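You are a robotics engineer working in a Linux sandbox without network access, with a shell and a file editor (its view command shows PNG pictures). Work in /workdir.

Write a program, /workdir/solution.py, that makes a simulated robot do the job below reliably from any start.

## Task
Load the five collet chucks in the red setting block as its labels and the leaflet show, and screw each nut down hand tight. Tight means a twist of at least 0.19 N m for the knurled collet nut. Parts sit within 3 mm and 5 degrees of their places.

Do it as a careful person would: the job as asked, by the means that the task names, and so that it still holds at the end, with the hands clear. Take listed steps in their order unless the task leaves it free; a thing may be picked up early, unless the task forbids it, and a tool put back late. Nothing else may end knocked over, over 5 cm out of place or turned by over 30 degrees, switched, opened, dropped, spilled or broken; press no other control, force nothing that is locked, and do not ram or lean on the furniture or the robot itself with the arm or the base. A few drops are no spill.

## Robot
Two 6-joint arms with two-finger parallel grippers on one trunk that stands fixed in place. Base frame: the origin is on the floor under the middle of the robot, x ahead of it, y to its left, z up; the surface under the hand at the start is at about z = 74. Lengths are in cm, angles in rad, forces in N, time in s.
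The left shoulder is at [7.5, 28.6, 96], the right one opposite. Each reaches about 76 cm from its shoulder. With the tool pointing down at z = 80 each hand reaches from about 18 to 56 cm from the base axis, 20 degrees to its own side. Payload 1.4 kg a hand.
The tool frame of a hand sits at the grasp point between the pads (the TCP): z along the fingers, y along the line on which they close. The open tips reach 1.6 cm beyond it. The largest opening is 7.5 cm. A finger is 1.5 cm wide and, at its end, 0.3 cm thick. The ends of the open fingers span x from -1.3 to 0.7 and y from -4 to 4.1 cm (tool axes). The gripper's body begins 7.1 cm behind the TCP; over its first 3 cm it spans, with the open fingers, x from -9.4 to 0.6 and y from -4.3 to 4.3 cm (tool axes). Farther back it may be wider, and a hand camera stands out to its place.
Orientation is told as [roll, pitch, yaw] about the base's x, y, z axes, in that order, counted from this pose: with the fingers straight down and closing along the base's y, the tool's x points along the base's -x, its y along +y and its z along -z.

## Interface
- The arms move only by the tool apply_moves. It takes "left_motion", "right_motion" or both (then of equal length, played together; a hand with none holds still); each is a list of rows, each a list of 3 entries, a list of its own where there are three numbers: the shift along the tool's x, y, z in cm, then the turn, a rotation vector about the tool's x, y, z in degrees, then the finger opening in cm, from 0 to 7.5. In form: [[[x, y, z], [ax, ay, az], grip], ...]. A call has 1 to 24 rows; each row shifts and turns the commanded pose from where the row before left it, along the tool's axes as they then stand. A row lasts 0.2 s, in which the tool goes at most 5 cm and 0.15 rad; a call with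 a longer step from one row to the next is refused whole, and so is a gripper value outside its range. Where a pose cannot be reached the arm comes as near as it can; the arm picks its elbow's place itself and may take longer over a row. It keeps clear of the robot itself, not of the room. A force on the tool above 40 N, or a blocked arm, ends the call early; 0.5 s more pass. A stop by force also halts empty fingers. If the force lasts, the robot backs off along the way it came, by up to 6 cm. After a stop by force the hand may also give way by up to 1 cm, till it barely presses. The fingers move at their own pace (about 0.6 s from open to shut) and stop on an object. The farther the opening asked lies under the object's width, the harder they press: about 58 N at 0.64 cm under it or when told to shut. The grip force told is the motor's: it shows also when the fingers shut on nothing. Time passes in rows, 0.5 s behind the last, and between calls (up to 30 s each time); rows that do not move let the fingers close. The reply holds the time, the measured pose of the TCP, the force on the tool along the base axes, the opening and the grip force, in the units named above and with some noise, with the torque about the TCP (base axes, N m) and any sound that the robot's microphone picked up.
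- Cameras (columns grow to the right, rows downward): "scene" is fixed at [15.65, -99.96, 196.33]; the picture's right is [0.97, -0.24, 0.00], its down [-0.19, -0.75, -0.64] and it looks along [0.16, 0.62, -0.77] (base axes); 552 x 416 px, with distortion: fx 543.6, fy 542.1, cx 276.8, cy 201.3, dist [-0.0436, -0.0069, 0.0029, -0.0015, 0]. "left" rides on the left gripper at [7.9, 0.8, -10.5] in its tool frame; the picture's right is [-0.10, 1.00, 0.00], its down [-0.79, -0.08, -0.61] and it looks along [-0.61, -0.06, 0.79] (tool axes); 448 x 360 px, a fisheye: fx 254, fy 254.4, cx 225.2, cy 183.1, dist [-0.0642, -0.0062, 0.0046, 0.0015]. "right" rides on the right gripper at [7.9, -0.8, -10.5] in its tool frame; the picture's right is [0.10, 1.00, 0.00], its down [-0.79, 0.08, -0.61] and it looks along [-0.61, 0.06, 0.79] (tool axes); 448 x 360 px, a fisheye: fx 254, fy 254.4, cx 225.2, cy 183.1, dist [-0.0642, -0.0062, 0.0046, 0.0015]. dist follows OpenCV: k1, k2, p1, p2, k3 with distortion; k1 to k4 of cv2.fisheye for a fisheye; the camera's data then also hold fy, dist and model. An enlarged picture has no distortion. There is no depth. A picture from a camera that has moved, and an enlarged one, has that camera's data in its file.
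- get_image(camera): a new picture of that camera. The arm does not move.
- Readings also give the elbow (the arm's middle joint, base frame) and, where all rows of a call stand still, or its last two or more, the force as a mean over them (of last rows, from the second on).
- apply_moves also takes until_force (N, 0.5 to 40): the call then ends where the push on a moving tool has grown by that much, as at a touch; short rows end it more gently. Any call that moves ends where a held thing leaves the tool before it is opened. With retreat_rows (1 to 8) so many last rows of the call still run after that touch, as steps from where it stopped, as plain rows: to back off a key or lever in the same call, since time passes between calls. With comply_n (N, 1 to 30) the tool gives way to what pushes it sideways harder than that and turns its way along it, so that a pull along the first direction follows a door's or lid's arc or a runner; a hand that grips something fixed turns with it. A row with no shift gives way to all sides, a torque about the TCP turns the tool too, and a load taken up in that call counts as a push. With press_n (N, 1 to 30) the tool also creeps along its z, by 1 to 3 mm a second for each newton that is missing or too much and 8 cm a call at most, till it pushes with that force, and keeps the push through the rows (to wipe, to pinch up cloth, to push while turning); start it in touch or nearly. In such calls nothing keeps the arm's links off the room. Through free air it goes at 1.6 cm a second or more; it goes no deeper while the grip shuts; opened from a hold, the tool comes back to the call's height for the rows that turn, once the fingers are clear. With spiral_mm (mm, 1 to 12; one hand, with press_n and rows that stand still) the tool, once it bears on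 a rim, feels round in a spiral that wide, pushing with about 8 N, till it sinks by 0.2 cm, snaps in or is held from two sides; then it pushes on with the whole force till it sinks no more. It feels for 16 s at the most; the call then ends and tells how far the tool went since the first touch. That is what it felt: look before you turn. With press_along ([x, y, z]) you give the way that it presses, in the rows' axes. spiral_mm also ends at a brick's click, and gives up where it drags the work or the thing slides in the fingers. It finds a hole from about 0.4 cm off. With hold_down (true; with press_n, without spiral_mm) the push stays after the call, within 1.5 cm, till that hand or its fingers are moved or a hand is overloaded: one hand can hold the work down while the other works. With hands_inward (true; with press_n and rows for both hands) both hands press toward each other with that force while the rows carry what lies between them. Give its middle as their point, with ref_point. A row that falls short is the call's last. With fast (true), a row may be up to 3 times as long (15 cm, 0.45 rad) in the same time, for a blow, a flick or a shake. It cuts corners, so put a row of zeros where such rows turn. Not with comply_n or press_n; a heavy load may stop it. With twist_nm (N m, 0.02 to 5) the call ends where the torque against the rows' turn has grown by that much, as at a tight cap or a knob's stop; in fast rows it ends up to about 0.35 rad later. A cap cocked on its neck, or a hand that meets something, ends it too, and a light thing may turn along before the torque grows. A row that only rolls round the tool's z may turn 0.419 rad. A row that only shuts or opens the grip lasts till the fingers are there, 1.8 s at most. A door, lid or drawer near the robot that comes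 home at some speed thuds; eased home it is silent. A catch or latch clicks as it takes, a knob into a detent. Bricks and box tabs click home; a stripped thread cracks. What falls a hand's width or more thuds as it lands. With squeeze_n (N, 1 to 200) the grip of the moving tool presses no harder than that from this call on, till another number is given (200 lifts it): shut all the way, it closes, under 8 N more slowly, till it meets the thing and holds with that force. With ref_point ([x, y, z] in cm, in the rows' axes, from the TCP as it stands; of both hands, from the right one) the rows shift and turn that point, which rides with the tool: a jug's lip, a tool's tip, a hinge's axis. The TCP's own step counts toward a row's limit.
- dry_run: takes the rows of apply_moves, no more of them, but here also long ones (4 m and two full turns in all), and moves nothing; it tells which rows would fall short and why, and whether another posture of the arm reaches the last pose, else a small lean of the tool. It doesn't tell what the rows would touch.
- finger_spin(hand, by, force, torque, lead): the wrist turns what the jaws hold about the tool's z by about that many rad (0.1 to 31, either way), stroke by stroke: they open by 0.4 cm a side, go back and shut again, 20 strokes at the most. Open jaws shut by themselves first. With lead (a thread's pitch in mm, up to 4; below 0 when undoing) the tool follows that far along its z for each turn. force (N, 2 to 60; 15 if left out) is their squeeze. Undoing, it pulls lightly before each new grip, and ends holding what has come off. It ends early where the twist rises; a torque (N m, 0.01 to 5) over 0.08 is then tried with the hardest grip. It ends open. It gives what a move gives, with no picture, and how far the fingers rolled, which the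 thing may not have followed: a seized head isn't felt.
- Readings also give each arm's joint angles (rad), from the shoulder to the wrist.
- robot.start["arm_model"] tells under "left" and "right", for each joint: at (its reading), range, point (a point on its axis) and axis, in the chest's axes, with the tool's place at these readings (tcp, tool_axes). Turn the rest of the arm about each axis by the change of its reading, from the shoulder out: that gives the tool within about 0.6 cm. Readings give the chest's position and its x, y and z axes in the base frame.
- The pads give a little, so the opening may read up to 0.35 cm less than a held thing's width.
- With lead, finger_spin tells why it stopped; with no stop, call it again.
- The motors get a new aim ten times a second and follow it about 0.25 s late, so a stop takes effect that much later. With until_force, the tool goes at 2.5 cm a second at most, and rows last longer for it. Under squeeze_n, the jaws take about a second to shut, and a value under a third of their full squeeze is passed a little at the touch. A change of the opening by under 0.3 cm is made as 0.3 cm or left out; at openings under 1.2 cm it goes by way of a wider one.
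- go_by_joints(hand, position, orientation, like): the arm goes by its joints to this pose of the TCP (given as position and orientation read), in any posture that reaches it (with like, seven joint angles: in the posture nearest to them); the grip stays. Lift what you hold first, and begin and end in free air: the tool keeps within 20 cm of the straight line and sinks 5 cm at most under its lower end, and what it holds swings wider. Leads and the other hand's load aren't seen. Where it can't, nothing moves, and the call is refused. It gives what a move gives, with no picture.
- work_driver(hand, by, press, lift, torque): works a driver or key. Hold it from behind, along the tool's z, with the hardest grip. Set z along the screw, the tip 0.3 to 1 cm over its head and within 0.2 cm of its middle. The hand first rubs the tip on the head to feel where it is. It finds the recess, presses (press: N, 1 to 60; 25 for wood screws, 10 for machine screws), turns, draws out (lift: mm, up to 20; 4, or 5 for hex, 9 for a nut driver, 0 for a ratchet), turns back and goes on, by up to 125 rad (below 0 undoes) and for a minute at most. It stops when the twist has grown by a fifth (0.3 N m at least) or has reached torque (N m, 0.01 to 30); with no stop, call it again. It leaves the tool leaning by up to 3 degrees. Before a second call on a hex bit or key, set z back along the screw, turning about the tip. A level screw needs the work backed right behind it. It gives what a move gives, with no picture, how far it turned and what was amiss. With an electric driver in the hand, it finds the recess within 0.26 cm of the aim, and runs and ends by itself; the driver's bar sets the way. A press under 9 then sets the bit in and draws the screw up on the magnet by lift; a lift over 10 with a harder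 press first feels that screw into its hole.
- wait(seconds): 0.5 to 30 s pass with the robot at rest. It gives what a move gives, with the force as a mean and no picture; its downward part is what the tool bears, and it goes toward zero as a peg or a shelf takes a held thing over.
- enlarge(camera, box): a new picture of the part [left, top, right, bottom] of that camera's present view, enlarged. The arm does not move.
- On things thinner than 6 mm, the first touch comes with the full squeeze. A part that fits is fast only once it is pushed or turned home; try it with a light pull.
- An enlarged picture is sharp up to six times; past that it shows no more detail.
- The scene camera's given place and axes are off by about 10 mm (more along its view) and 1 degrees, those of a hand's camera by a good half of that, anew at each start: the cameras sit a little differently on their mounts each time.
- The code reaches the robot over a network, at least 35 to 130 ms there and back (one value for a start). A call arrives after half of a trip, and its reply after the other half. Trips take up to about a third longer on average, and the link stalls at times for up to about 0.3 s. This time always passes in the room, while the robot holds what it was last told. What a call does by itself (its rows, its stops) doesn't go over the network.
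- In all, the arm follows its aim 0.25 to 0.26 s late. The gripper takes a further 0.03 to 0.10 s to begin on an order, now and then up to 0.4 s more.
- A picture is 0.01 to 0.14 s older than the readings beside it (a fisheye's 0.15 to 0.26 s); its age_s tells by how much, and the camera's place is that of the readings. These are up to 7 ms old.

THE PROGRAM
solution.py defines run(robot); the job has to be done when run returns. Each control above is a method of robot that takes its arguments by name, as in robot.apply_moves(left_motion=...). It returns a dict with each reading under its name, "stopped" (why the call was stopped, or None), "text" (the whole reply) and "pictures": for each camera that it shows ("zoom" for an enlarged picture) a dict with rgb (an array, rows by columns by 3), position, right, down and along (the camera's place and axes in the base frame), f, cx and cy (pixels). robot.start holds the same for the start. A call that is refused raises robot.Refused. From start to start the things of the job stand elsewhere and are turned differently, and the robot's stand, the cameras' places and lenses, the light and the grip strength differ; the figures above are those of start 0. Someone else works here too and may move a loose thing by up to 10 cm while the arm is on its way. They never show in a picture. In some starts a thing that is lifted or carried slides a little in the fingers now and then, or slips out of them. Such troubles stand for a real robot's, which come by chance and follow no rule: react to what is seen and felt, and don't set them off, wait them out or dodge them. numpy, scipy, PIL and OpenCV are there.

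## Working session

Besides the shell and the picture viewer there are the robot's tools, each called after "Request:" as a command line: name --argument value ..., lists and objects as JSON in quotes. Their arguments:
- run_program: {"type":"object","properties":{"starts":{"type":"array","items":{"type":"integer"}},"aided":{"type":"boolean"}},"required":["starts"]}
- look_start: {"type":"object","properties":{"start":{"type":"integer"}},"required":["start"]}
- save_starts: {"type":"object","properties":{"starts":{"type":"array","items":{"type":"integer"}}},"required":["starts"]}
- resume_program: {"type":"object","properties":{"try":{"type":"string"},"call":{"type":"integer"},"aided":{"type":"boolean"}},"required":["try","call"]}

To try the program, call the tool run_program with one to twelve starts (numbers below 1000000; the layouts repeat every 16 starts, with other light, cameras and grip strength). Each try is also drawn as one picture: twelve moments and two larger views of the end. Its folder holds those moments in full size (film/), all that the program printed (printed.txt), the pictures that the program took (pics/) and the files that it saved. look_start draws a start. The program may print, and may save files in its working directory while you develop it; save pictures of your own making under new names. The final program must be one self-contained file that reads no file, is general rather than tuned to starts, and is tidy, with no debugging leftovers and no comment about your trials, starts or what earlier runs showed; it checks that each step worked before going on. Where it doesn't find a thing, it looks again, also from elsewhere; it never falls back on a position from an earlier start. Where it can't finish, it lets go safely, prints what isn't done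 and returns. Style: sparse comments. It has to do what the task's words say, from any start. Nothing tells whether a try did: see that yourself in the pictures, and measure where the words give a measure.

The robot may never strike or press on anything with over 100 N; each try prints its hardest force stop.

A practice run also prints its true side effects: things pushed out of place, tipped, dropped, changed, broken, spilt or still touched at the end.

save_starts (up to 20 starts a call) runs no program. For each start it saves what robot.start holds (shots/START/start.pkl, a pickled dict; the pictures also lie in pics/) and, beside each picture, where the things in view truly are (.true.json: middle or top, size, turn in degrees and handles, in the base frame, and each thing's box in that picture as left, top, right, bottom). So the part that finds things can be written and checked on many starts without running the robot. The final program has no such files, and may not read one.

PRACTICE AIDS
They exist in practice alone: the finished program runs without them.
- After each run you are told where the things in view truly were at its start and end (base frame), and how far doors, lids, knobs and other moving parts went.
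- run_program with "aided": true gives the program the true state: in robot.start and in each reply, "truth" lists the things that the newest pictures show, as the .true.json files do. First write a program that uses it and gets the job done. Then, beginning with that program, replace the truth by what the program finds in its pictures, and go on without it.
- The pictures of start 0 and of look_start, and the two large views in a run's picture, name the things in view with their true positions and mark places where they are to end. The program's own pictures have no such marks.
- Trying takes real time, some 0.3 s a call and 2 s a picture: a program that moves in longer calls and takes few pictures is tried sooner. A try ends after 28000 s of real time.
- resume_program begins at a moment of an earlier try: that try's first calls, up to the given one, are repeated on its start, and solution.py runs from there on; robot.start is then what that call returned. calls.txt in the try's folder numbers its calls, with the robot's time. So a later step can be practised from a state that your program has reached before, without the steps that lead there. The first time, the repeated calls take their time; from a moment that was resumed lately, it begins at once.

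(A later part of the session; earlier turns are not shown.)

```bash
cd /workdir/dev; cat src/80_job.py src/60_survey.py
```

```text
# ---------------------------------------------------------------- the job

CLUTTER = Thing("clutter", Shape(boxes=[span((15, 90), 80, (BENCH, BENCH + 4))]), frame())
PITCH, NUT_TRAVEL, NUT_TURN, PRESS = 0.15, 0.62, 26.0, 5.5


class Station:
    """A pocket of the block, and the parts that are in it."""

    def __init__(self, block, pocket, size):
        self.block, self.size, self.parts, self.turned = block, size, {}, 0.0
        self.done, self.doubted = set(), set()
        self.base = block.pose @ frame(pos=np.r_[pocket, 0.75])

    def needs(self, kind):
        return kind, self.size * (kind in ("collet", "cutter"))

    def doubt(self, kind):
        """Has a finished step checked once more."""
        if kind in self.done - self.doubted:
            self.done.remove(kind)
            self.doubted.add(kind)

    def seat(self, kind):
        holder, height, mouth, drop = {"chuck": (None, 0, 6.9, 0.85), "collet": ("chuck", 10.25, 2.28, 1.2),
                                       "cutter": ("collet", 10.25, 3.66, 0.8),
                                       "nut": ("chuck", 12.35, CUTTERS[self.size].length - 2.1, 0)}[kind]
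        return Seat(shifted(self.base, height * Z), self.parts.get(holder, self.block), mouth, drop)


class Job(Handler):
    def __init__(self, robot):
        super().__init__(robot)
        self.stations, self.prepared = [], set()
        self.mishaps = (Trouble, robot.Refused, ValueError, cv2.error)

    def loose(self, kind):
        return [t for t in self.resting() if t.kind == kind and all(t is not s.parts.get(kind) for s in self.stations)]

    def missing(self):
        wanted = Counter(station.needs(kind) for station in self.stations for kind in KINDS)
        return list((wanted - Counter((thing.kind, thing.size) for thing in self.things)).elements())

    def survey(self, poses):
        """Pictures of the whole bench from both hands, taken from high above it."""
        views = []
        for pair in zip(poses, poses[::-1]):
            for arm in self.arms:
                arm.assume_free()
            self.drive({arm: [own_side(arm, q)] for arm, q in zip(self.arms, pair)})
            views += [Body.look(self, arm) for arm in self.arms]
        return views

    def get_bearings(self):
        """Looks over the bench, and again from other places if the block is not made out."""
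        right = self.arms[1]
        self.drive({right: [own_side(right, PARK)]})
        for poses in (SURVEY, SURVEY[::-1] + [0, -0.08, 0, 0.08, 0.1, 0], SURVEY + [0, -0.08, 0, 0.08, -0.1, 0]):
            views = self.survey(poses)
            with contextlib.suppress(*self.mishaps):
                self.make_out(views)
                self.find_all(views)
            if self.stations:
                return
        raise Trouble("the setting block cannot be made out")

    def make_out(self, views):
        """Learns the arms' errors and finds the fixtures and the block's labels."""
        tracks, tips, cloud = calibrate(views, self.arms)
        for arm in self.arms:
            balance(views, arm)
        self.things = find_fixtures(Evidence(views), cloud)
        level(views, self.arms, tracks, tips, [thing for thing in self.things if thing.kind in FIXTURES])
        evidence, block = Evidence(views), self.things[0]
        self.bench = bench_outline(evidence)
        self.stations = [Station(block, pocket, size) for pocket, size in zip(POCKETS, read_labels(evidence, block))]

    def find_all(self, views):
        """Finds the missing parts in pictures of the whole bench, and looks closer where these leave doubt."""
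        evidence = Evidence(views, self.resting(), self.bench)
        sure, doubtful = find_parts(evidence, self.missing())
        self.things += sure
        self.note("found", [], [], sure, "doubtful", doubtful, "missing", self.missing())
        spots = [thing.middle for thing in doubtful[:2]] + leftovers(evidence) if self.missing() else []
        seen = []
        for spot in spots:
            if self.missing() and len(seen) < 8 and all(norm(spot - other) > 7 for other in seen):
                seen.append(spot)
                self.inspect(spot)

    def inspect(self, spot):
        """Looks for missing parts round a spot, from three sides."""
        views, arms = [], sorted(self.arms, key=lambda arm: -arm.side * spot[1])
        for arm in [arms[0], arms[0], arms[int(abs(spot[1]) < 20)], arms[0]]:
            arm.grip = 7.5
            if len(views) < 3 and self.watch(arm, ring(spot, 3, [1.5]), [view.eye for view in views], [CLUTTER], steep=1.1, far=25):
                views.append(self.look(arm))
        sure, doubtful = find_parts(Evidence(views, self.resting(), self.bench, spot[:2], 18), self.missing())
        self.things += sure
        self.note("inspect", views, sure + doubtful, spot, sure, [t.rating for t in sure], doubtful, [t.rating for t in doubtful])

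    def sweep(self):
        """Looks over the whole bench again."""
        views = []
        for arm in self.arms:
            arm.grip = 7.5
            self.park(self.other(arm))
            for q in own_side(arm, SURVEY):
                if clearance(*arm_balls(arm, q, hand_balls(7.5)), self.in_the_way(arm), 3.0) > 2.0 and self.travel(arm, q):
                    views.append(self.look(arm))
        for old in [thing for thing in self.things[1:] if thing.kind in FIXTURES]:
            others = [thing for thing in self.things if thing.kind in PAINT and thing is not old]
            if fit(old, best_views(old, views, self.things, 8), leeway((0.3, 0.3, 0), 0, 0.01), 0.6, blockers=self.things) < 0.6 * old.rating:
                old.pose = (find_fixture(old.kind, Evidence(views), others) or old).pose
        self.find_all(views)

    def search(self, kind):
        """Looks where parts were last seen, and then everywhere."""
        while self.hints and self.missing():
            self.inspect(self.hints.pop())
        self.hints = []
        if any(other == kind for other, _ in self.missing()):
            self.sweep()
        if not self.loose(kind):
            raise NotFound(f"a {kind} is not to be found")

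    def deliver(self, arm, seat, station=None):
        part = arm.load
        self.put(arm, seat, station.parts["cutter"] if station and part.kind == "nut" else None)
        if station:
            station.parts[part.kind] = part
        elif self.recheck(part, self.look_at(arm, part.corners, 2.0), 0.4, 1.0) < 0.5:
            self.lose(part)

    def transfer(self, move, station=None):
        self.note("MOVE", [], [], move.part, move.arm, move.cost, "to", station and station.size, move.seat.place[:3, 3], move.grip[2, 3], np.degrees(np.arccos(-move.grip[2, 2])))
        self.pick(move)
        try:
            self.deliver(move.arm, move.seat, station)
        except Jam:
            if station:
                station.doubt(KINDS[KINDS.index(move.part.kind) - 1])
            raise

    def fetch(self, part, stations):
        """Brings a part from an awkward place to a better one, if there is a way."""
        planner, seats = self.planner(), [s.seat(part.kind) for s in stations if s.needs(part.kind)[1] == part.size]
        move = planner.relay(part, seats) or planner.relay(part, seats, True)
        if move:
            self.transfer(move)
        return bool(move)

    def fetch_early(self, stage):
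        """Brings forward the parts that will be out of reach once the block has been filled up to their turn."""
        if self.missing() and stage != KINDS[0]:
            self.sweep()
        things = [thing for thing in self.things if thing.kind in PAINT]
        for kind in KINDS:
            planner = Planner(self.arms, things, self.bench)
            for part in self.loose(kind) if KINDS.index(kind) > KINDS.index(stage) and kind != "cutter" else ():
                if planner.least_take(part) > AWKWARD:
                    self.fetch(part, self.stations)
            things = things + [new_part(*s.needs(kind), s.seat(kind).pose()) for s in self.stations]

    def place_next(self, kind, stations):
        """Puts the handiest part of this kind in, or moves it to a better place first."""
        planner, parts = self.planner(), self.loose(kind)
        if not parts or self.hints:
            return self.search(kind)
        moves = {(part, station): planner.move(part, station.seat(kind))
                 for part in parts for station in stations if station.needs(kind)[1] == part.size}
        table = [[min(moves[part, station].cost, 12) if (part, station) in moves else NEVER for station in stations] for part in parts]
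        pairs = sorted(((parts[i], stations[j]) for i, j in zip(*linear_sum_assignment(table))), key=lambda pair: moves[pair].cost)
        options = [(moves[pairs[0]], pairs[0][1])]
        for tight, (part, station) in itertools.product((False, True), pairs):
            if min(move.cost for move, _ in options) > (3 * AWKWARD if tight or len(options) > 1 else AWKWARD + 2 * self.whim):
                relay = planner.relay(part, [s.seat(kind) for s in stations if (part, s) in moves][:3], tight)
                options += [(relay, None)] * bool(relay)
                options += [(planner.move(part, station.seat(kind), True), station)] if tight and kind in ("chuck", "cutter") else []
        move, station = min(options, key=lambda option: option[0].cost)
        if move.cost < NEVER:
            return self.transfer(move, station)
        part = pairs[0][0]
        neighbours = [t for other in KINDS for t in self.loose(other) if t is not part and norm(t.middle - part.middle) < 14]
        if not any(self.fetch(t, self.stations) for t in sorted(neighbours, key=lambda t: part.distance(t.middle)) if t.kind != "cutter"):
            raise Trouble(f"no hand can take the {kind}")

    def gone(self, station, part):
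        del station.parts[part.kind]
        self.lose(part)
        return Trouble(f"the {part.kind} is not in its seat")

    def engage(self, station):
        """Presses on a chuck and turns it until its slots drop over the keys; if it catches on one, it is rocked."""
        chuck, seat, angle = station.parts["chuck"], station.seat("chuck"), -2.9
        for attempt in range(8):
            height = self.locate(chuck, seat)
            if height is None:
                raise self.gone(station, chuck)
            chuck.pose = seat.pose(seat.drop * (height > HOME))
            if height <= HOME and (attempt or "chuck" not in station.doubted):
                return
            arm, foot, stroke = self.surround(chuck, angle, chuck)
            width, arm.lever = arm.grip, carry(inverse(arm.tool), [foot])[0]
            self.set_grip(arm, 0, squeeze_n=40)
            self.slide(arm, arm.tool, weight=-PRESS)
            top = arm.tool[2, 3]
            turned, caught = self.twist(arm, foot, stroke, 0.3)
            for rock in np.clip(turned, -0.35, 0.35) * np.array([-1, 1, -1]) if caught and abs(turned) > 0.1 else ():
                if arm.tool[2, 3] > top - 0.65:
                    self.slide(arm, arm.tool, weight=-PRESS)
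                    self.twist(arm, foot, rock, 0.1)
            angle = -angle if caught else angle
            self.let_go(arm, width)
        raise Trouble("the chuck does not drop over the keys")

    def tighten(self, station):
        """Screws a nut down, slowly towards the end, until the torque stops two strokes in a row."""
        nut, seat = station.parts["nut"], station.seat("nut")
        height = self.locate(nut, seat)
        if height is None:
            station.turned = 0.0
            raise self.gone(station, nut)
        nut.pose = seat.pose(max(min(height, 0) - 0.1, -NUT_TRAVEL))
        arm, foot, longest = self.surround(nut, -2.05, seat.holder)
        start, width, stops = arm.tool, arm.grip, 0
        limit = max(station.turned, NUT_TURN) + 12
        while stops < 2 and station.turned < limit:
            loose = 0 if stops else NUT_TURN - 2.5 - station.turned
            stroke, speed = max(longest, -max(loose, 0.88)), 0.7 if loose > 0.88 else 0.3
            self.set_grip(arm, 0, squeeze_n=32 if loose > 0.88 else 200)
            before, station.turned = station.turned, station.turned - stroke
            turned, stopped = self.twist(arm, foot, stroke, speed, -0.1 * stroke)
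            stops, station.turned = (stops + 1 if turned > -0.7 else 1) * stopped, before - turned
            self.set_grip(arm, width)
            if stops < 2:
                sunk = max(PITCH * turned / (2 * np.pi), seat.place[2, 3] - NUT_TRAVEL - nut.foot[2])
                start, nut.pose = shifted(start, sunk * Z), shifted(nut.pose, sunk * Z)
                way = [swung(start, about(Z, t * turned), foot) for t in np.linspace(1, 0, 12)[1:]]
                self.drive({arm: arm.inverse(np.array(way))[0]}, fresh=True)
        self.let_go(arm, width)
        height, full = self.locate(nut, seat), station.turned > NUT_TURN - 4
        self.note("tightened", [], [], stops, station.turned / 2 / np.pi, height)
        if stops < 2 or height is None or height > (-0.25 if full else -0.42) or not (full or self.whim):
            raise Trouble("the nut is not down tight")

    def finish(self, kind, station):
        """Brings a part that has been put in home, and checks it."""
        part, seat = station.parts[kind], station.seat(kind)
        if kind == "chuck":
            self.engage(station)
        elif kind == "nut":
            self.tighten(station)
        else:
            height = self.locate(part, seat)
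            if height is None:
                raise self.gone(station, part)
            if height > HOME:
                del station.parts[kind]
                raise Trouble(f"the {kind} is not home")
            part.pose = seat.pose()
        station.done.add(kind)

    def set_aside(self, arm):
        """Puts the held part where its grip allows: a chuck in any free pocket, else back in its holder or on the bench."""
        part = arm.load
        options = [(0, seat, None) for seat in self.planner().rests(part, 30)]
        options += [(-5 if part.origin.holder else 3, part.origin, None)] if part.origin else []
        if part.kind == "chuck" and not self.whim:
            options += [(-9, station.seat("chuck"), station) for station in self.stations if "chuck" not in station.parts]
        if not options:
            raise Trouble(f"there is no room for the {part.kind}")
        _, seat, station = min(options, key=lambda o: o[0] + self.way_in(arm, o[1])[0] + 3 * self.whim * RNG.random())
        self.note("ASIDE", [], [], part, station and station.size, seat.place[:3, 3], self.way_in(arm, seat)[0])
        self.deliver(arm, seat, station)

    def recover(self):
        """Frees both hands after a step has failed."""
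        self.wait()
        for arm in self.arms:
            arm.assume_free()
            if arm.load and abs(arm.load.distance(arm.tool[:3, 3] + arm.width / 2 * arm.tool[:3, 1])) < 2 and arm.width > 0.35:
                balls = part_balls(arm.load, arm.load.pose)
                if clearance(balls[:, :3], balls[:, 3], self.resting(), 1.0) < 0.5:
                    with contextlib.suppress(Trouble):
                        self.slide(arm, shifted(arm.tool, lift_for(arm.load, self.resting()) * Z), 0.3)
                self.set_aside(arm)
            elif arm.grip == 0:
                if arm.load:
                    self.lose(arm.load)
                arm.load, arm.weight = None, 0.0
                arm.assume_free()
                self.let_go(arm, max(arm.width, 1.0) + SPARE)

    def step(self, kind, stations):
        """Does the next thing that a step of the leaflet needs; tells whether a pocket is through with it."""
        if any(arm.load or arm.grip == 0 for arm in self.arms):
            self.recover()
        begun = [station for station in stations if kind in station.parts]
        if begun:
            self.finish(kind, begun[0])
        elif kind not in self.prepared:
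            self.fetch_early(kind)
            self.prepared.add(kind)
        else:
            self.place_next(kind, stations)
        return bool(begun)

    def load(self):
        """Does each step of the leaflet at all five pockets before the next one."""
        failures = 0
        for _ in range(200):
            kind = next((kind for kind in KINDS for station in self.stations if kind not in station.done), None)
            if not kind:
                return
            try:
                if self.step(kind, [station for station in self.stations if kind not in station.done]):
                    failures = self.whim = 0
            except self.mishaps as trouble:
                self.note("TROUBLE", [], [], trouble)
                for part in self.loose(trouble.kind) if isinstance(trouble, MixUp) else ():
                    self.lose(part)
                failures += 3 if isinstance(trouble, NotFound) else 1
                self.whim = 0.5 * (failures - 1)
                if failures > 2:
                    self.prepared.add(kind)
                if failures > 8:
                    raise Trouble(trouble) from None
            self.save()
        raise Trouble("the parts cannot all be put in")

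    def wind_up(self):
        """Puts down what is still held, and takes the hands away from the work."""
        for step in (self.recover, self.recover, *(functools.partial(self.park, arm) for arm in self.arms)):
            try:
                step()
            except self.mishaps as trouble:
                print("While clearing the hands:", trouble)

    def work(self):
        try:
            if not self.stations:
                self.get_bearings()
            self.load()
        except self.mishaps as trouble:
            print("Stopped:", trouble)
        self.wind_up()
        undone = [f"{kind} for {station.size} mm" for kind in KINDS for station in self.stations if kind not in station.done]
        print("Not done: " + (", ".join(undone) or "the whole job") if undone or not self.stations else "All five chucks are loaded and tight.")


def run(robot):
    Job(robot).work()
# ---------------------------------------------------------------- survey

MIRROR = np.array([-1, 1, 1, 1, -1, -1])
SURVEY = np.array([
    [-0.59, 0.16, 1.81, 0.70, -0.57, -1.72], [-0.46, 0.44, 1.50, 1.03, 0.06, -1.73],
    [-0.49, -0.37, 1.75, 1.31, 0.54, -1.21], [-1.10, -0.11, 2.20, 1.37, 0.53, 0.20],
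    [-0.54, 0.58, 1.20, 1.24, -0.23, 1.26], [-0.07, 0.05, 2.04, 0.51, 0.22, 1.25],
    [0.22, 0.17, 1.52, 1.19, 0.13, 1.90], [0.72, -0.73, 2.38, 0.89, -0.27, 1.71],
    [0.65, 0.55, 1.15, 1.14, -0.45, 1.55], [0.60, 0.27, 1.07, 1.30, -0.49, -0.01],
    [0.88, 0.00, 2.02, 1.30, -0.62, -0.18], [0.34, 0.26, 1.64, 1.19, -0.46, -1.76]])
PARK = np.array([0.55, -0.55, 2.0, 1.35, 0.0, 0.0])


def own_side(arm, q):
    return q if arm.side > 0 else q * MIRROR
```

```bash
cd /workdir/dev; cat src/70_handle.py src/65_hands.py
```

```text
# ---------------------------------------------------------------- picking up, putting in and turning

HOVER, PAD_GIVE, TWIST = 0.45, 0.135, 0.35
WITHIN = {"chuck": 0.3, "collet": 0.13, "cutter": 0.08, "nut": 0.11}
WELL_MET = {"chuck": 0.55, "collet": 0.65, "cutter": 0.72, "nut": 0.55}
# Heights at which a part may sit on its holder, each with its likely tilt and a handicap.
PERCHES = {"chuck": [(0, 0.006, 0), (0.75, 0.012, 0), (0.68, 0.035, 0)], "collet": [(0, 0.012, 0), (1.2, 0.012, 0.08), (2, 0.03, 0.08)],
           "cutter": [(0, 0.012, 0), (0.8, 0.012, 0.08)], "nut": [(height, 0.012, 0) for height in (0, -0.3, -0.62, 0.3)]}
HOME = 0.4


def ring(centre, radius, heights):
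    return np.vstack([centre + radius * about(Z, np.arange(6) * np.pi / 3)[..., 0] + height * Z for height in heights])


def lined_up(arm, goal):
    """The tool's pose that puts the held part's foot and axis where the goal has them."""
    lean = turn_between(arm.load.axis, goal[:3, 2])
    tool = swung(arm.tool, lean, arm.load.foot) if norm(turn_vector(lean)) > 0.015 else arm.tool
    return shifted(tool, goal[:3, 3] - arm.load.foot)


def best_fit(part, poses, views, free, reach, **options):
    """Fits a part from each of these poses and keeps the best."""
    trials, options["blockers"] = [part.at(pose) for pose in poses], [t for t in options["blockers"] if t is not part]
    for trial in trials:
        trial.rating = fit(trial, views, free, reach, **options)
    best = max(trials, key=lambda trial: trial.rating)
    part.pose = best.pose
    return best.rating


def refit(part, likely, others, views, free, reach, enough, **options):
    """Fits a part from its likely poses; if too few edges are met, other poses get their chance."""
    met = best_fit(part, likely, views, free, reach, **options)
    if met < enough:
        first, better = part.pose, best_fit(part, others, views, free, 0.7, **options)
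        part.pose, met = (part.pose, better) if better > met + 0.04 else (first, met)
    return met


class Handler(Hands):
    def __init__(self, robot):
        super().__init__(robot)
        self.bench, self.hints, self.whim = None, [], 0.0

    def planner(self):
        return Planner(self.arms, self.resting(), self.bench, self.whim)

    def lose(self, part):
        """Forgets where a part is, but keeps the place to look at first."""
        self.hints.append(np.r_[part.middle[:2], BENCH + 2])
        self.things.remove(part)

    def near(self, move, later=()):
        """Brings the open hand near to its grip and takes a picture of the part."""
        tool, move.arm.grip = move.part.pose @ move.grip, move.width + SPARE
        self.go(move.arm, backed(tool, BACK), [tool, *later])
        return self.look_at(move.arm, move.part.corners, 1.5)

    def recheck(self, part, view, shift, reach):
        """Fits a resting part to a picture; gives the share of its edges that were met."""
        poses = [part.pose]
        if part.kind == "chuck" and not part.upright:
            poses += [pose for pose in chuck_rests(part.middle, heading(part.axis)) if pose[:3, 2] @ part.axis < 0.995]
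        around = [shifted(part.pose, by) for radius in (0.5, 1.2) for by in ring(0, radius, [0])]
        return refit(part, poses, around, [view], freedom(part, shift, shift / 6), reach, 0.6, blockers=self.resting() + [TRUNK])

    def line_up(self, arm, tool):
        """Brings the open fingers to just short of a part."""
        if norm(gap(backed(tool, 3.2), arm.tool)[:3]) > 0.25:
            self.settle(arm, backed(tool, 3.2), 0.2, 0.3)

    def close_in(self, arm, tool):
        self.line_up(arm, tool)
        self.settle(arm, backed(tool, 1.2), 0.3, 0.2, 2)
        self.settle(arm, tool, 0.14, 0.1, 2)
        off = gap(tool, arm.tool)[:3]
        if off[2] < -0.5 or norm(off) > 1.0:
            self.slide(arm, backed(arm.tool, BACK), 0.3, fresh=True)
            raise Trouble("the fingers do not get round the part")

    def let_go(self, arm, width):
        """Takes the strain off the arm, opens the hand and backs away."""
        self.slide(arm, arm.tool, weight=0.0, fresh=True)
        self.set_grip(arm, width)
        arm.load = None
        self.slide(arm, backed(arm.tool, BACK), 0.3)

    def verify(self, move, view, lift):
        """Makes sure from close by that a part is where and what it was taken for; gives how far it was off."""
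        part, before, blockers = move.part, move.part.at(move.part.pose), self.resting(move.part) + [TRUNK]
        if len(Probes(part, view, part.middle, blockers, 220).uv) < 30:
            return 0.0
        met = self.recheck(part, view, 0.25, 0.7)
        self.note("pregrasp", [view], [part], met, part.foot - before.foot)
        if met < 0.45 or norm(part.middle - before.middle) > 1.8:
            self.lose(part)
            raise Trouble(f"the {part.kind} is not where it was")
        if part.kind == "collet" and not ring_agrees(part, view, blockers):
            raise MixUp(part)
        tools, widths = (part.pose @ move.grip)[None], np.array([move.width])
        if norm(part.foot - before.foot) > 0.6 and tool_costs(move.arm, tools, widths, lift, blockers, -0.5) >= NEVER:
            raise Trouble(f"the {part.kind} needs another grip")
        return norm(part.middle - before.middle)

    def grasp(self, move):
        """Shuts the fingers on a part and works out how it sits in them."""
        arm, part, square = move.arm, move.part, min(move.width, 2 * move.part.shape.radius)
        self.set_grip(arm, 0, squeeze_n=200)
        self.note("closed", [], [], arm.width, move.width, gap(part.pose @ move.grip, arm.tool))
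        if not square - 0.5 < arm.width < move.width + 0.25:
            self.let_go(arm, max(move.width, arm.width) + SPARE)
            self.lose(part)
            raise Trouble(f"the {part.kind} is not between the fingers")
        if part.kind == "cutter" and abs(arm.width + PAD_GIVE - square) > 0.085 and self.whim < 1:
            self.let_go(arm, move.width + SPARE)
            raise MixUp(part)
        hold, arm.slant = inverse(arm.tool) @ part.pose, abs(move.grip[2, 1])
        centre = carry(hold, [move.height * Z])[0]
        askew = np.clip((arm.width + 0.1 - square) / (move.width - square), 0, 1) if move.width > square + 0.05 else 0
        hold = swung(hold, turn_between(hold[:3, 2], unit(hold[:3, 2] * [1, askew, 1])), centre)
        arm.hold = arm.first_hold = shifted(hold, -centre[1] * Y)
        arm.load, arm.pivot, arm.lever = part, centre * [1, 0, 1], carry(arm.hold, [CHUCK_CENTRE * Z])[0]

    def pick(self, move):
        arm, part = move.arm, move.part
        lift = lift_for(part, self.resting(part))
        self.verify(move, self.near(move, [shifted(part.pose @ move.grip, lift * Z)]), lift)
        for _ in range(3):
            self.line_up(arm, part.pose @ move.grip)
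            if self.verify(move, self.look_at(arm, part.corners, 1.5), lift) < 0.35:
                break
        holder = next((t for t in self.things if t.kind in ("rack", "stand") and t.distance(part.point(0, 0, 1)) < 0), None)
        if holder:
            part.origin = Seat(part.pose, holder, holder.bounds[1][2] - part.foot[2], 0.5)
        elif lift <= 2:
            part.origin = Seat(part.pose)
        self.close_in(arm, part.pose @ move.grip)
        if part.kind == "cutter" and not part.upright:
            self.slide(arm, shifted(arm.tool, -0.7 * Z), 0.1)
        self.grasp(move)
        if part.kind == "chuck":
            self.slide(arm, shifted(arm.tool, 0.2 * Z), weight=CHUCK_WEIGHT)
        self.slide(arm, shifted(arm.tool, lift * Z), 0.3)
        if swing_costs(part.kind, part.pose, move.height):
            self.hoist(arm)

    def hoist(self, arm):
        """Lifts a chuck till it has room to swing down in the fingers, and sees how it hangs."""
        way = shifted(arm.tool, np.outer(np.arange(1, 10), Z))
        q, room = arm.inverse(way)
        free = np.cumprod((room > 0.03) & (clearance(*arm_balls(arm, q, self.balls(arm)), self.in_the_way(arm), 1.0) > 0)).sum()
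        if free:
            self.slide(arm, way[free - 1], 0.4)
        self.check_hold(arm, [self.look_at(arm, arm.load.corners, 2.5)], 0.7)

    def check_hold(self, arm, views, reach, strict=False):
        """Fits the held part to pictures, as it may have slid or swung in the fingers."""
        part, start, axes, pivot = arm.load, arm.load.pose, arm.tool[:3, :3], carry(arm.tool, [arm.pivot])[0]
        free = leeway((0.25, 0.1, 0.25), (0.012 + arm.slant / 2, 0.05), 0.012, axes)
        most, sight = 8 if part.kind == "chuck" else 2, unit(part.middle - arm.camera()[:3, 3])
        others = [shifted(swung(start, about(axes[:, 1], 0.15 * swing), pivot), -slid * Z)
                  for swing in range(-most, most + 1) for slid in (0, 0.8, 1.6) if abs(swing) < 5 or not slid]
        others += [shifted(start, by * sight) for by in (-1.5, -0.7, 0.7, 1.5) if len(views) > 1]
        met = refit(part, [start], others, views, free, reach, WELL_MET[part.kind] + 0.1 * strict, blockers=self.things, centre=pivot)
        self.note("hold", views, [part], met, part.foot - start[:3, 3], np.degrees(gap(start, part.pose)[3:]))
        part.pose = part.pose if met > 0.3 else start
        arm.hold = inverse(arm.tool) @ part.pose
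        arm.lever = carry(arm.hold, [CHUCK_CENTRE * Z])[0]

    def way_in(self, arm, seat):
        """The cost of putting the held part in a seat, the tool's pose there and the height from which it comes down."""
        hold = arm.first_hold if arm.load.kind == "chuck" and not seat.holder else arm.hold
        table, things, lift = (inverse(hold)[None], np.array([arm.width])), self.resting() + [TRUNK], seat.mouth - seat.drop + HIGH_HOVER
        costs = grip_costs(arm, seat.pose(seat.drop), table, lift, things, True)[0]
        if costs.min() >= NEVER:
            costs = 5 + grip_costs(arm, seat.pose(seat.drop + 0.4), table, lift - 1.4, things, True)[0]
        low = seat.pose(seat.drop) @ SPINS[costs.argmin()] @ inverse(hold)
        return costs.min(), low, lift + max(BENCH - (low @ arm.hold)[2, 3], 0)

    def bring(self, arm, seat):
        """Carries the held part to above a seat; the other hand's camera comes to watch."""
        part, (cost, low, lift) = arm.load, self.way_in(arm, seat)
        if cost >= NEVER:
            raise Trouble(f"the {part.kind} cannot be put there in this grip")
        later = [low, backed(low, BACK)]
        self.go(arm, shifted(low, lift * Z), later)
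        if seat.holder:
            spots = ring(seat.pose(seat.mouth)[:3, 3], part.shape.radius * (part.kind != "chuck") + 0.3, (0.2, 1.4))
            keep_off = [thing for tool in later for thing in arm_things(arm, arm.inverse(tool)[0])]
            self.watch(self.other(arm), spots, [arm.camera()[:3, 3]], keep_off, steep=0.45)

    def steer(self, arm, goal, within, tries, speed=0.15):
        """Brings the held part to a pose by the readings, pushing only lightly; gives what it stays off by."""
        for _ in range(tries):
            self.slide(arm, lined_up(arm, goal), speed)
            off = arm.load.foot - goal[:3, 3]
            if norm(off[:2]) < within and abs(off[2]) < 0.2:
                break
        self.note("steer", [], [], _, off, np.degrees(turn_vector(turn_between(arm.load.axis, goal[:3, 2]))))
        return off

    def aim(self, arm, guide, goal):
        """Lines the held part up above the thing that it is to meet, as both cameras see them."""
        part, within = arm.load, WITHIN[arm.load.kind]
        for attempt in range(5):
            spots = [part.foot, part.point(0, 0, min(part.shape.length, 8)), goal[:3, 3] - 2.5 * Z]
            views = [self.look_at(eye, spots, part.shape.radius + 0.8) for eye in self.arms]
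            known = fit(guide, views, leeway(0), 0.45, 0.25, self.things)
            self.note("guide", views, [guide], known)
            self.check_hold(arm, views, 0.3 if attempt else 0.7)
            off = part.foot - goal[:3, 3]
            if norm(off[:2]) < within * (1 + 0.1 * attempt) and abs(off[2]) < 0.3 and part.axis @ goal[:3, 2] > 0.9995:
                return
            self.steer(arm, goal, 0.8 * within, 3)

    def enter(self, arm, seat, guide):
        for _ in range(4):
            self.aim(arm, guide, seat.pose(seat.mouth + HOVER))
            off = self.steer(arm, seat.pose(seat.mouth - 0.6), 1.0, 2)
            if off[2] < 0.35 and norm(off[:2]) < (1.5 if arm.load.kind == "chuck" else 0.5):
                return
            self.slide(arm, lined_up(arm, seat.pose(seat.mouth + 1.5)), fresh=True)
        raise Jam(f"the {arm.load.kind} does not go in")

    def put(self, arm, seat, guide=None):
        """Puts the held part into its seat or down on the bench, and lets go."""
        part = arm.load
        self.bring(arm, seat)
        if part.kind == "chuck" and not seat.holder:
            # The bench swings a drooping chuck back to how it was taken.
            arm.hold, part.pose = arm.first_hold, arm.tool @ arm.first_hold
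        elif part.kind == "chuck" or not seat.holder:
            self.check_hold(arm, [self.look_at(eye, part.corners, 2.5) for eye in (self.arms if seat.holder else [arm])], 0.7, True)
            if part.axis @ seat.place[:3, 2] < 0.99:
                self.bring(arm, seat)
        if seat.holder:
            self.enter(arm, seat, guide or seat.holder)
        else:
            self.steer(arm, seat.pose(0.6), 0.5, 2, 0.25)
        if guide:
            self.steer(arm, seat.pose(0.8), 0.2, 1, 0.25)
            self.aim(arm, seat.holder, seat.pose(0.6))
        elif part.foot[2] > seat.pose(seat.drop + 1.5)[2, 3]:
            self.steer(arm, seat.pose(seat.drop + 0.7), 0.2, 1, 0.25)
        self.steer(arm, seat.pose(seat.drop - 0.1), 1.0, 2)
        self.let_go(arm, arm.width + SPARE + 0.1)
        part.pose = seat.pose()

    def locate(self, part, seat):
        """Looks at a part on its holder with both cameras; gives its height above the seat, or None if it is not there."""
        height, blockers = None, self.resting(part)
        for again in range(3):
            views = [self.look_at(arm, part.at(seat.pose()).corners, 1.5) for arm in self.arms]
            known = fit(seat.holder, views, leeway(0), 0.45, 0.25, self.things)
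            trials = [part.at(seat.pose(perch[0])) for perch in PERCHES[part.kind]]
            for trial, (_, tilt, handicap) in zip(trials, PERCHES[part.kind]):
                trial.rating = fit(trial, views, leeway((0.08, 0.08, 0.1), tilt), 0.4, blockers=blockers) - handicap
            best = max(trials, key=lambda trial: trial.rating)
            self.note("locate", views, [best, seat.holder], known, best.rating, best.foot - seat.place[:3, 3], best.axis, [t.rating for t in trials])
            if best.rating > 0.42:
                height = best.foot[2] - seat.place[2, 3]
                part.pose = seat.pose(height)
                if height < HOME or part.kind in ("chuck", "nut"):
                    break
            if again < 2:
                spots = ring(part.middle, part.shape.radius + 0.3, (0.5, 1.5))
                self.watch(self.arms[again], spots, [view.eye for view in views], steep=0.5)
        return height

    def surround(self, part, angle, holder):
        """Brings an open hand round a seated part so that it can turn it; gives the arm, the axis' foot and a stroke's angle."""
        move, stroke = self.planner().turn(part, angle)
        if move.cost >= NEVER:
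            raise Trouble(f"no hand can turn the {part.kind}")
        tool = part.pose @ move.grip
        view = self.near(move, [swung(tool, about(Z, t * stroke), part.foot) for t in (0.25, 0.5, 0.75, 1)])
        eye = view.eye.copy()
        known = fit(holder, [view], leeway(0), 0.45, 0.25, self.things)
        error = (view.eye - eye) * (known > 0.4)
        self.note("surround", [view], [holder, part], move.arm, move.cost, np.degrees(stroke), known, error)
        self.close_in(move.arm, shifted(tool, -error))
        return move.arm, part.foot - error, stroke

    def twist(self, arm, foot, angle, speed, sink=0.0):
        """One stroke about an upright axis; gives how far it went and whether the torque stopped it."""
        start = arm.tool
        way = [shifted(swung(start, about(Z, t * angle), foot), -t * sink * Z) for t in np.linspace(0, 1, 15)[1:]]
        stopped = self.drive({arm: arm.inverse(np.array(way))[0]}, speed, twist_nm=TWIST)
        turned = wrap(turn_vector(arm.tool[:3, :3] @ start[:3, :3].T)[2] - angle / 2) + angle / 2
        self.note("twist", [], [], arm.width, np.degrees(angle), np.degrees(turned), arm.tool[2, 3] - start[2, 3], *self.feel(arm), stopped)
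        if stopped and "torque" not in stopped:
            raise Trouble(stopped)
        return turned, bool(stopped)


# ---------------------------------------------------------------- safe moves and close looks

class Hands(Body):
    """Moves that keep clear of the things that are known."""

    def __init__(self, robot):
        super().__init__(robot)
        self.things = []

    def note(self, *what):
        pass

    def resting(self, *but):
        return [t for t in self.things if t not in but and all(t is not arm.load for arm in self.arms)]

    def take(self, reply):
        super().take(reply)
        for arm in self.arms:
            if arm.load:
                arm.load.pose = arm.tool @ arm.hold
        return reply

    def balls(self, arm):
        more = [part_balls(arm.load, arm.hold)] if arm.load else [hand_balls(arm.grip)] * int(abs(arm.grip - arm.width) > 0.5)
        return np.vstack([hand_balls(arm.width)] + more)

    def in_the_way(self, arm):
        other = self.other(arm)
        return self.resting() + [TRUNK] + arm_things(other) + [other.load] * bool(other.load)

    def travel(self, arm, q, margin=2.5, keep_off=()):
        """Goes to these joint angles if there is a free way; with a heavy load it pauses at the top of the way."""
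        found = route(arm, q, self.balls(arm), self.in_the_way(arm) + list(keep_off), margin)
        if found is None:
            return False
        arm.assume_free()
        way, speeds = found
        top = arm.forward(way)[:, 2, 3].argmax() + 1 if arm.weight else 0
        for leg in (slice(top), slice(top, None)):
            stopped = len(way[leg]) and self.drive({arm: way[leg]}, speeds[leg] * (0.55 if arm.weight else 1))
            if stopped:
                raise Trouble(stopped)
        return True

    def park(self, arm):
        return any(self.travel(arm, own_side(arm, PARK), margin) for margin in (2.5, 2.5, 1.0, 0.3))

    def go(self, arm, tool, later=()):
        """Goes to this pose of the tool; the other arm makes way if it has to, for that pose or for later ones."""
        q = arm.inverse(np.array([tool, *later]))[0]
        near = clearance(*arm_balls(arm, q, self.balls(arm)), arm_things(self.other(arm)), 4.0, 0).min() < 3.0
        wide = 3.8 if arm.weight else 2.5
        if near or not self.travel(arm, q[0], wide):
            self.park(self.other(arm))
            if not any(self.travel(arm, q[0], margin) for margin in (wide, 2.0, 1.2, 1.2, 0.5)):
                raise Trouble("no free way")

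    def slide(self, arm, pose, speed=0.2, **options):
        """A straight move of the tool."""
        q, room = arm.inverse(blend(arm.tool, pose, int(2 * row_lengths(arm.tool, pose)) + 1))
        stopped = "out of reach" if room.min() < min(arm.room(arm.true_joints()), 0) - 0.03 else self.drive({arm: q}, speed, **options)
        if stopped:
            raise Trouble(stopped)

    def settle(self, arm, pose, within=0.12, speed=0.2, tries=3):
        """Goes to a pose and makes up for what the soft joints fall short."""
        for _ in range(tries):
            self.slide(arm, pose, speed)
            off = gap(pose, arm.tool)
            if norm(off[:3]) < within and norm(off[3:]) < within / 5:
                break

    def look(self, arm, box=WIDE):
        view, other = super().look(arm, box), self.other(arm)
        view.fingers += arm_things(other)
        return view

    def watch(self, arm, spots, unlike=(), keep_off=(), **wishes):
        """Brings an arm's camera to where it sees these spots."""
        things = self.in_the_way(arm) + list(keep_off)
        blockers = [t for t in self.in_the_way(arm) if t.distance(np.asarray(spots)).min() > 0.1]
        options = vantage(arm, spots, things, blockers, unlike, **wishes)
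        for q in options:
            if norm(q - arm.true_joints()) < 1e-3 or self.travel(arm, q, keep_off=keep_off):
                self.note("watch", [], [], norm(arm.camera()[:3, 3] - np.mean(spots, axis=0)), np.degrees(np.arcsin(unit(arm.camera()[:3, 3] - np.mean(spots, axis=0))[2])))
                return True
        self.note("NOWATCH", [], [], len(options), arm, np.mean(spots, axis=0))
        return False
```

```bash
cd /workdir/dev; cat src/45_plan.py src/50_body.py; cat t_all.py
```

```text
# ---------------------------------------------------------------- choosing grips

STEP = np.radians(12)
SPINS = frame(about(Z, np.arange(30) * STEP))
PADS = ((-0.35, 0.2, 0.0), (-0.1, 0.85, 0.25), (0.0, 1.15, 0.9), (0.05, 1.45, 0.0))
LEAST = {False: 0.1, True: -0.25}
SPARE, BACK, HIGH_HOVER, AWKWARD = 1.2, 5.0, 2.2, 3.5
CHUCK_WEIGHT, CHUCK_CENTRE = 4.6, 7.7


@dataclass(eq=False)
class Seat:
    """Where a part goes, what holds it there, and the heights above that where it enters and where it is let go."""
    place: np.ndarray
    holder: Thing = None
    mouth: float = 0.0
    drop: float = 0.0

    def pose(self, height=0.0):
        return shifted(self.place, height * Z)


@dataclass(eq=False)
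class Move:
    cost: float
    arm: Arm
    part: Thing
    seat: Seat
    grip: np.ndarray
    width: float
    height: float


def grip_places(kind, shape):
    """Heights at which a part may be gripped, each with its width there and a cost."""
    if kind == "chuck":
        return [(10.7, 2.72, 0), (11.6, 2.76, 0.6), (8.1, 4.55, 0.8), (5.6, 2.85, 1.5)]
    heights = {"collet": (2.6, 1.8, 3.1), "nut": (1.25, 1.55, 1.8)}.get(kind) or (min(5.6, shape.length - 1.9), shape.length - 1.2)
    return [(height, 2 * shape.radius, cost) for height, cost in zip(heights, (0, 0.4, 1.2))]


def grips_at(shape, places, lean, pad, spin=0.0, slant=0.0):
    """Tool poses in a part's frame, widths, costs and heights. Pad runs from 0 (a deep grip) to 3 (by the very tips)."""
    height, width, cost = np.transpose(places)
    x, z, more = (np.interp(pad, range(len(PADS)), column) for column in np.transpose(PADS))
    rot = about(Z, spin) @ about(X, slant) @ about(Y, -lean) @ DOWN
    poses = frame(rot, np.outer(height, Z)) @ frame(pos=-np.outer(x, X) - np.outer(z, Z))
    width = width * np.cos(slant) + 2.2 * abs(np.sin(slant))
    balls = hand_balls(width + 0.5)
    free = shape.distance(carry(poses, balls[..., :3])) - balls[..., 3] + 0.05 * np.clip(1.45 - balls[..., 2], 0, 7)
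    return poses, width, np.where(free.min(1) > 0.1, cost + more + 12 * np.square(slant), 2 * NEVER), height


def pads_for(part):
    """Only the very tips reach a cutter that lies on the bench."""
    return (3,) if part.kind == "cutter" and not part.upright else (0, 1, 2)


@functools.cache
def grip_table(kind, shape, pads):
    """The plain ways to grip a part."""
    rows = itertools.product(grip_places(kind, shape), np.radians(np.arange(-170, 171, 10)), pads)
    table = grips_at(shape, *map(np.array, zip(*rows)))
    return tuple(column[table[2] < 1.6] for column in table)


def swing_costs(kind, pose, heights):
    """A lying chuck may swing in fingers that do not hold it near its centre."""
    return 1.4 * (kind == "chuck" and pose[2, 2] < 0.5) * (abs(heights - CHUCK_CENTRE) > 1)


def backed(tool, by):
    return shifted(tool, by * unit(0.6 * Z - tool[..., :3, 2]))


def tool_costs(arm, tools, widths, lift, things, least, slack=0.0):
    """How awkward it is to close the hand in these poses and lift, or the reverse. Within slack, misses are graded."""
    out = np.full(len(tools), 2 * NEVER)
    at = np.nonzero((tools[:, 2, 2] < 0.2) & (abs(tools[:, 2, 1]) < 0.45))[0]
    tool, free = tools[at], np.ones(len(at))
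    stages = [(tool, SPARE), (backed(tool, BACK), SPARE), (shifted(tool, lift * Z), 0), (backed(tool, 2), SPARE), (shifted(tool, lift / 2 * Z), 0)]
    joints, rooms = arm.inverse(np.array([pose for pose, _ in stages]))
    room = rooms.min(0)
    for q, (_, spare) in zip(joints, stages):
        alive = np.nonzero((room > 0.02 - slack / 10) & (free > least - slack))[0]
        for some in np.array_split(alive, len(alive) // 500 + 1):
            points, radii = arm_balls(arm, q[some], hand_balls(widths[at[some]] + spare))
            over_bench = (points[..., 2] - radii).min(1) - BENCH - 0.12
            free[some] = np.minimum(free[some], clearance(points, radii, things, 1.0, BENCH - 0.6))
            free[some] = np.minimum(free[some], np.where(over_bench < 0, least + over_bench, 1))
    miss = np.maximum(10 * (0.02 - room), 0) + np.maximum(least - free, 0)
    cost = 0.5 * np.arccos(np.clip(-tool[:, 2, 2], -1, 1)) ** 2 + 8 * tool[:, 2, 1] ** 2 + 3 * (1 - free) ** 2 + 40 * np.maximum(0.25 - room, 0) ** 2
    out[at] = np.where(miss > 0, NEVER + miss, cost)
    return out


def grip_costs(arm, pose, table, lift, things, tight=False):
    """The costs of each grip of a table at each spin, for a part in this pose."""
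    tools = (pose @ SPINS @ table[0][:, None]).reshape(-1, 4, 4)
    return tool_costs(arm, tools, np.repeat(table[1], len(SPINS)), lift, things, LEAST[tight]).reshape(-1, len(SPINS))


def tight_grips(arm, part, lift, things):
    """The best grips on a part in a tight spot that a random search finds; small parts may be gripped aslant."""
    places, most = np.array(grip_places(part.kind, part.shape)), 0.33 * (part.kind in ("collet", "nut"))
    low, high = np.array([-2.97, min(pads_for(part)), -4, -most]), np.array([2.97, max(pads_for(part)), 4, most])
    which, values = RNG.integers(len(places), size=8000), RNG.uniform(low, high, (8000, 4))
    for spread, keep in ((0.04, 60), (0.02, 40), (0.01, 24), (0.005, 16), (0, 12)):
        chunks = [grips_at(part.shape, places[which[i:i + 1000]], *values[i:i + 1000].T) for i in range(0, len(which), 1000)]
        table = [np.concatenate(column) for column in zip(*chunks)]
        costs, fits = table[2] + swing_costs(part.kind, part.pose, table[3]), table[2] < NEVER
        costs[fits] += tool_costs(arm, part.pose @ table[0][fits], table[1][fits], lift, things, LEAST[True], 1.5)
        costs = np.where(costs > NEVER, costs - 0.9 * table[2] * fits, costs)
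        best = np.argsort(costs)[:keep]
        steps = RNG.normal(0, spread, (20, keep, 4)) * [1, 4, 1, 3] * (high - low)
        steps[0] = 0
        which, values = np.tile(which[best], 20), np.clip(values[best] + steps, low, high).reshape(-1, 4)
    return tuple(column[best] for column in table)


def lift_for(part, things):
    """How far a part has to rise to come free of what it stands in or on."""
    if not part.upright:
        return 2.0
    heights = np.arange(0, 10, 0.25)
    line = part.foot + np.outer(heights, Z)
    held = np.any([thing.distance(line) < min(part.shape.radius, 1.0) + 0.06 for thing in things], axis=0)
    return max(2.0, heights[held].max(initial=0) + 1.1)


class Planner:
    """Weighs ways to move parts among things that stand still. Whim varies the choice after a failure."""

    def __init__(self, arms, things, bench, whim=0.0):
        self.arms, self.things, self.bench, self.whim, self.known = arms, things + [TRUNK], bench, whim, {}

    def others(self, part):
        return [thing for thing in self.things if thing is not part]

    def table(self, arm, part, tight):
        if tight and (arm, part) not in self.known:
            self.known[arm, part] = tight_grips(arm, part, lift_for(part, self.others(part)), self.others(part))
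        return self.known[arm, part] if tight else grip_table(part.kind, part.shape, pads_for(part))

    def costs(self, arm, part, pose, lift, tight=False):
        key = arm, part if tight else part.shape, pose.tobytes(), lift
            costs = grip_costs(arm, pose, self.table(arm, part, tight), lift, self.others(part), tight)
            self.known[key] = costs + self.whim * (RNG.random((len(costs), 1)) + RNG.random(len(SPINS)) + RNG.random())

    def takes(self, arm, part, tight=False, pose=None):
        pose, lift = (part.pose, lift_for(part, self.others(part))) if pose is None else (pose, 2.0)
        _, _, costs, heights = self.table(arm, part, tight)
        return self.costs(arm, part, pose, lift, tight) + (costs + swing_costs(part.kind, pose, heights))[:, None]

    def least_take(self, part, tight=False):
        return min(self.takes(arm, part, tight).min() for arm in self.arms)

    def move(self, part, seat, tight=False, pose=None):
        """The least awkward way to bring a part straight to a seat."""
        moves, lift = [], seat.mouth - seat.drop + HIGH_HOVER if seat.holder else 2.0
        for arm in self.arms:
            grips, widths, _, heights = self.table(arm, part, tight)
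            take = self.takes(arm, part, tight, pose)
            total = take.min(1)
            if total.min() < NEVER:
                total = total + self.costs(arm, part, seat.pose(seat.drop), lift, tight).min(1)
            best = total.argmin()
            moves.append(Move(total[best], arm, part, seat, SPINS[take[best].argmin()] @ grips[best], widths[best], heights[best]))
        return min(moves, key=lambda move: move.cost)

    def rests(self, part, count):
        """Free places on the bench where a part could be put down."""
        others, seats = self.others(part), []
        for _ in range(400):
            spot = np.r_[RNG.uniform(24, 54), RNG.normal(0.7 * part.middle[1], 16), BENCH]
            flat = part.kind in ("chuck", "cutter") or (part.axis[2] < 0.5 and len(seats) % 2)
            yaw = RNG.normal(np.pi, 1.0)
            pose = lying(part.shape, spot + part.shape.radius * Z, yaw) if flat else frame(pos=spot)
            balls = part_balls(part, pose)
            if beyond(self.bench, spot) < (-7 if flat else -4) and clearance(balls[:, :3], balls[:, 3], others, 3.0, 0) > 2.0:
                seats.append(Seat(pose))
                if len(seats) == count:
                    break
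        return seats

    def relay(self, part, seats, tight=False):
        """The best move to a place on the bench from which a part can go on to one of these seats."""
        best = None
        for tried, rest in enumerate(self.rests(part, 36) if self.least_take(part, tight) < NEVER else ()):
            move = self.move(part, rest, tight)
            if move.cost < NEVER:
                move.cost += min(20, *(self.move(part, seat, pose=rest.place).cost for seat in seats))
                best = move if best is None or move.cost < best.cost else best
            if best and best.cost < self.least_take(part, tight) + 1.2 + 0.2 * tried:
                break
        return best

    def turn(self, part, angle):
        """The best grip for turning a seated part by up to this angle; gives the move and the angle of one stroke."""
        grips, widths, grip_cost, heights = grip_table(part.kind, part.shape, pads_for(part))
        options, sign = [], int(np.sign(angle))
        for arm in self.arms:
            worst = costs = self.costs(arm, part, part.pose, 0.3) + grip_cost[:, None]
            for steps in range(1, int(np.ceil(abs(angle) / STEP)) + 1):
                worst = np.maximum(worst, np.roll(costs, -sign * steps, 1))
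                grip, spin = np.unravel_index(worst.argmin(), worst.shape)
                stroke = min(steps * STEP, abs(angle))
                move = Move(worst[grip, spin] + 2 * abs(angle) / stroke, arm, part, None, SPINS[spin] @ grips[grip], widths[grip], heights[grip])
                options.append((move, sign * stroke))
        return min(options, key=lambda option: option[0].cost)


# ---------------------------------------------------------------- moving and looking

WIDE = (76, 0, 374, 230)


class Body:
    """The robot's controls, in terms of true poses."""

    def __init__(self, robot):
        self.robot, self.reply = robot, robot.start
        self.arms = [Arm(name, robot.start) for name in ("left", "right")]
        self.lens = {arm: robot.start["pictures"][arm.name] for arm in self.arms}

    def other(self, arm):
        return self.arms[arm is self.arms[0]]

    def take(self, reply):
        self.reply = reply
        for arm in self.arms:
            arm.read = arm.pose_in(reply)
            arm.follow(arm.joints_read(arm.read))
            arm.width = reply[arm.name + "_width"]
        return reply

    def wait(self, seconds=0.5):
        return self.take(self.robot.wait(seconds=seconds))

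    @staticmethod
    def paced(arm, way, speed, weight, fresh, count=None):
        """Commands and likely readings, one a row, along a list of true joint angles; it starts and ends gently."""
        q = np.vstack([arm.true_joints()] + list(way))
        q = np.vstack([np.linspace(a, b, 8, endpoint=False) for a, b in zip(q[:-1], q[1:])] + [q[-1:]])
        aims, readings = arm.commands(q, arm.weight if weight is None else weight, fresh)
        tools = arm.forward(aims)
        along = np.r_[0, np.cumsum(row_lengths(tools[:-1], tools[1:]) / np.repeat(np.broadcast_to(speed, len(way)), 8) + 1e-7)]
        count = count or int(np.ceil(along[-1] + (1.5 if along[-1] > 0.5 else 0)))
        steps = np.ones(count)
        steps[[0, -1]] = 0.4 if count > 2 else 1
        at = np.cumsum(steps) / steps.sum() * along[-1]
        rows = np.stack([np.interp(at, along, column) for column in np.hstack([aims, readings]).T], -1)
        return rows[:, :6], rows[:, 6:]

    def drive(self, ways, speed=0.95, weight=None, fresh=False, **options):
        """Runs the arms through lists of true joint angles; gives the reason if it was stopped."""
        count = max(len(self.paced(arm, way, speed, weight, fresh)[0]) for arm, way in ways.items())
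        aims, readings = {}, {}
        for arm, way in ways.items():
            aims[arm], readings[arm] = self.paced(arm, way, speed, weight, fresh, count)
            arm.weight = arm.weight if weight is None else weight
        for part in (slice(first, first + 24) for first in range(0, count, 24)):
            rows = {}
            for arm, q in aims.items():
                poses, arm.aim = arm.forward(np.vstack([arm.aim, q[part]])), q[part][-1]
                rows[arm.name + "_motion"] = [[m[:3, 3].tolist(), np.degrees(turn_vector(m[:3, :3])).tolist(), arm.grip]
                                              for m in inverse(poses[:-1]) @ poses[1:]]
            reply = self.robot.apply_moves(**rows, **options)
            stopped = reply["stopped"] or "out of reach" in reply["text"] and "out of reach"
            for arm in readings if not stopped else ():
                for q in readings[arm][part][:-2]:
                    arm.follow(q)
            self.take(reply)
            if stopped:
                for arm in aims:
                    arm.weight = max(arm.weight, 0.0)
                    arm.assume_free()
                return stopped
        return None

    def set_grip(self, arm, width, **options):
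        arm.grip = float(np.clip(width, 0, 7.5))
        return self.take(self.robot.apply_moves(**{arm.name + "_motion": [[[0, 0, 0], [0, 0, 0], arm.grip]]}, **options))

    def look(self, arm, box=WIDE):
        return View(self.robot.enlarge(camera=arm.name, box=list(box))["pictures"]["zoom"], arm)

    def look_at(self, arm, points, margin=1.0):
        """The sharpest picture that shows these points with a margin round them."""
        lens, c = self.lens[arm], carry(inverse(arm.camera()), np.reshape(points, (-1, 3)))
        flat, pad = c[:, :2] / np.maximum(c[:, 2:], 1), margin / max(c[:, 2].min(), 1)
        low, high = flat.min(0) - pad, flat.max(0) + pad
        middle, half = (low + high) / 2, max((high - low).max() / 2, 0.15)
        size = np.array(lens["rgb"].shape[1::-1])
        aim = np.clip(fisheye_pixels(lens, np.r_[middle, 1.0]), 12, size - 12)
        box = None
        for reach in np.linspace(8, 190, 92):
            box = np.r_[np.maximum(aim - reach, 0), np.minimum(aim + reach, size)]
            corners = np.array([box[[i, j]] for i in (0, 2) for j in (1, 3)])
            spans = cv2.fisheye.undistortPoints(
                corners[None], np.array([[lens["f"], 0, lens["cx"]], [0, lens["fy"], lens["cy"]], [0, 0, 1]]),
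                np.asarray(lens["dist"], float))[0]
            got = np.ptp(spans, axis=0).max() / 2
            if got >= half + abs((spans.min(0) + spans.max(0)) / 2 - middle).max():
                break
        return self.look(arm, np.round(box).astype(int).tolist())


from util import *
import sys,time
class J(Job):
    def __init__(s,run):
        st=pickle.load(open('/workdir/shots/0/start.pkl','rb'))
        s.arms=[Arm(h,st) for h in('left','right')];s.things=[];s.stations=[];s.hints=[]
        for a,b in zip(s.arms,state(run)['arms']):
            a.given_mount=b.given_mount;a.mount=b.given_mount.copy()
    def inspect(s,spot): s.looks.append(spot[:2].round())
for run in sys.argv[1:]:
    j=J(run);j.looks=[];V=pic_views(run,3,38,j.arms);t=time.time()
    j.make_out(V);j.find_all(V)
    old=[l for l in open(f'/workdir/runs/{run}/log.txt') if ' found ' in l][0]
    print(run,len(V),[a.gains for a in j.arms],[s.size for s in j.stations],'missing',j.missing(),'| old',old[old.rfind('missing'):].strip(),len(j.looks),'minrating %.2f'%min(t.rating for t in j.things if t.kind in KINDS),flush=True)
```

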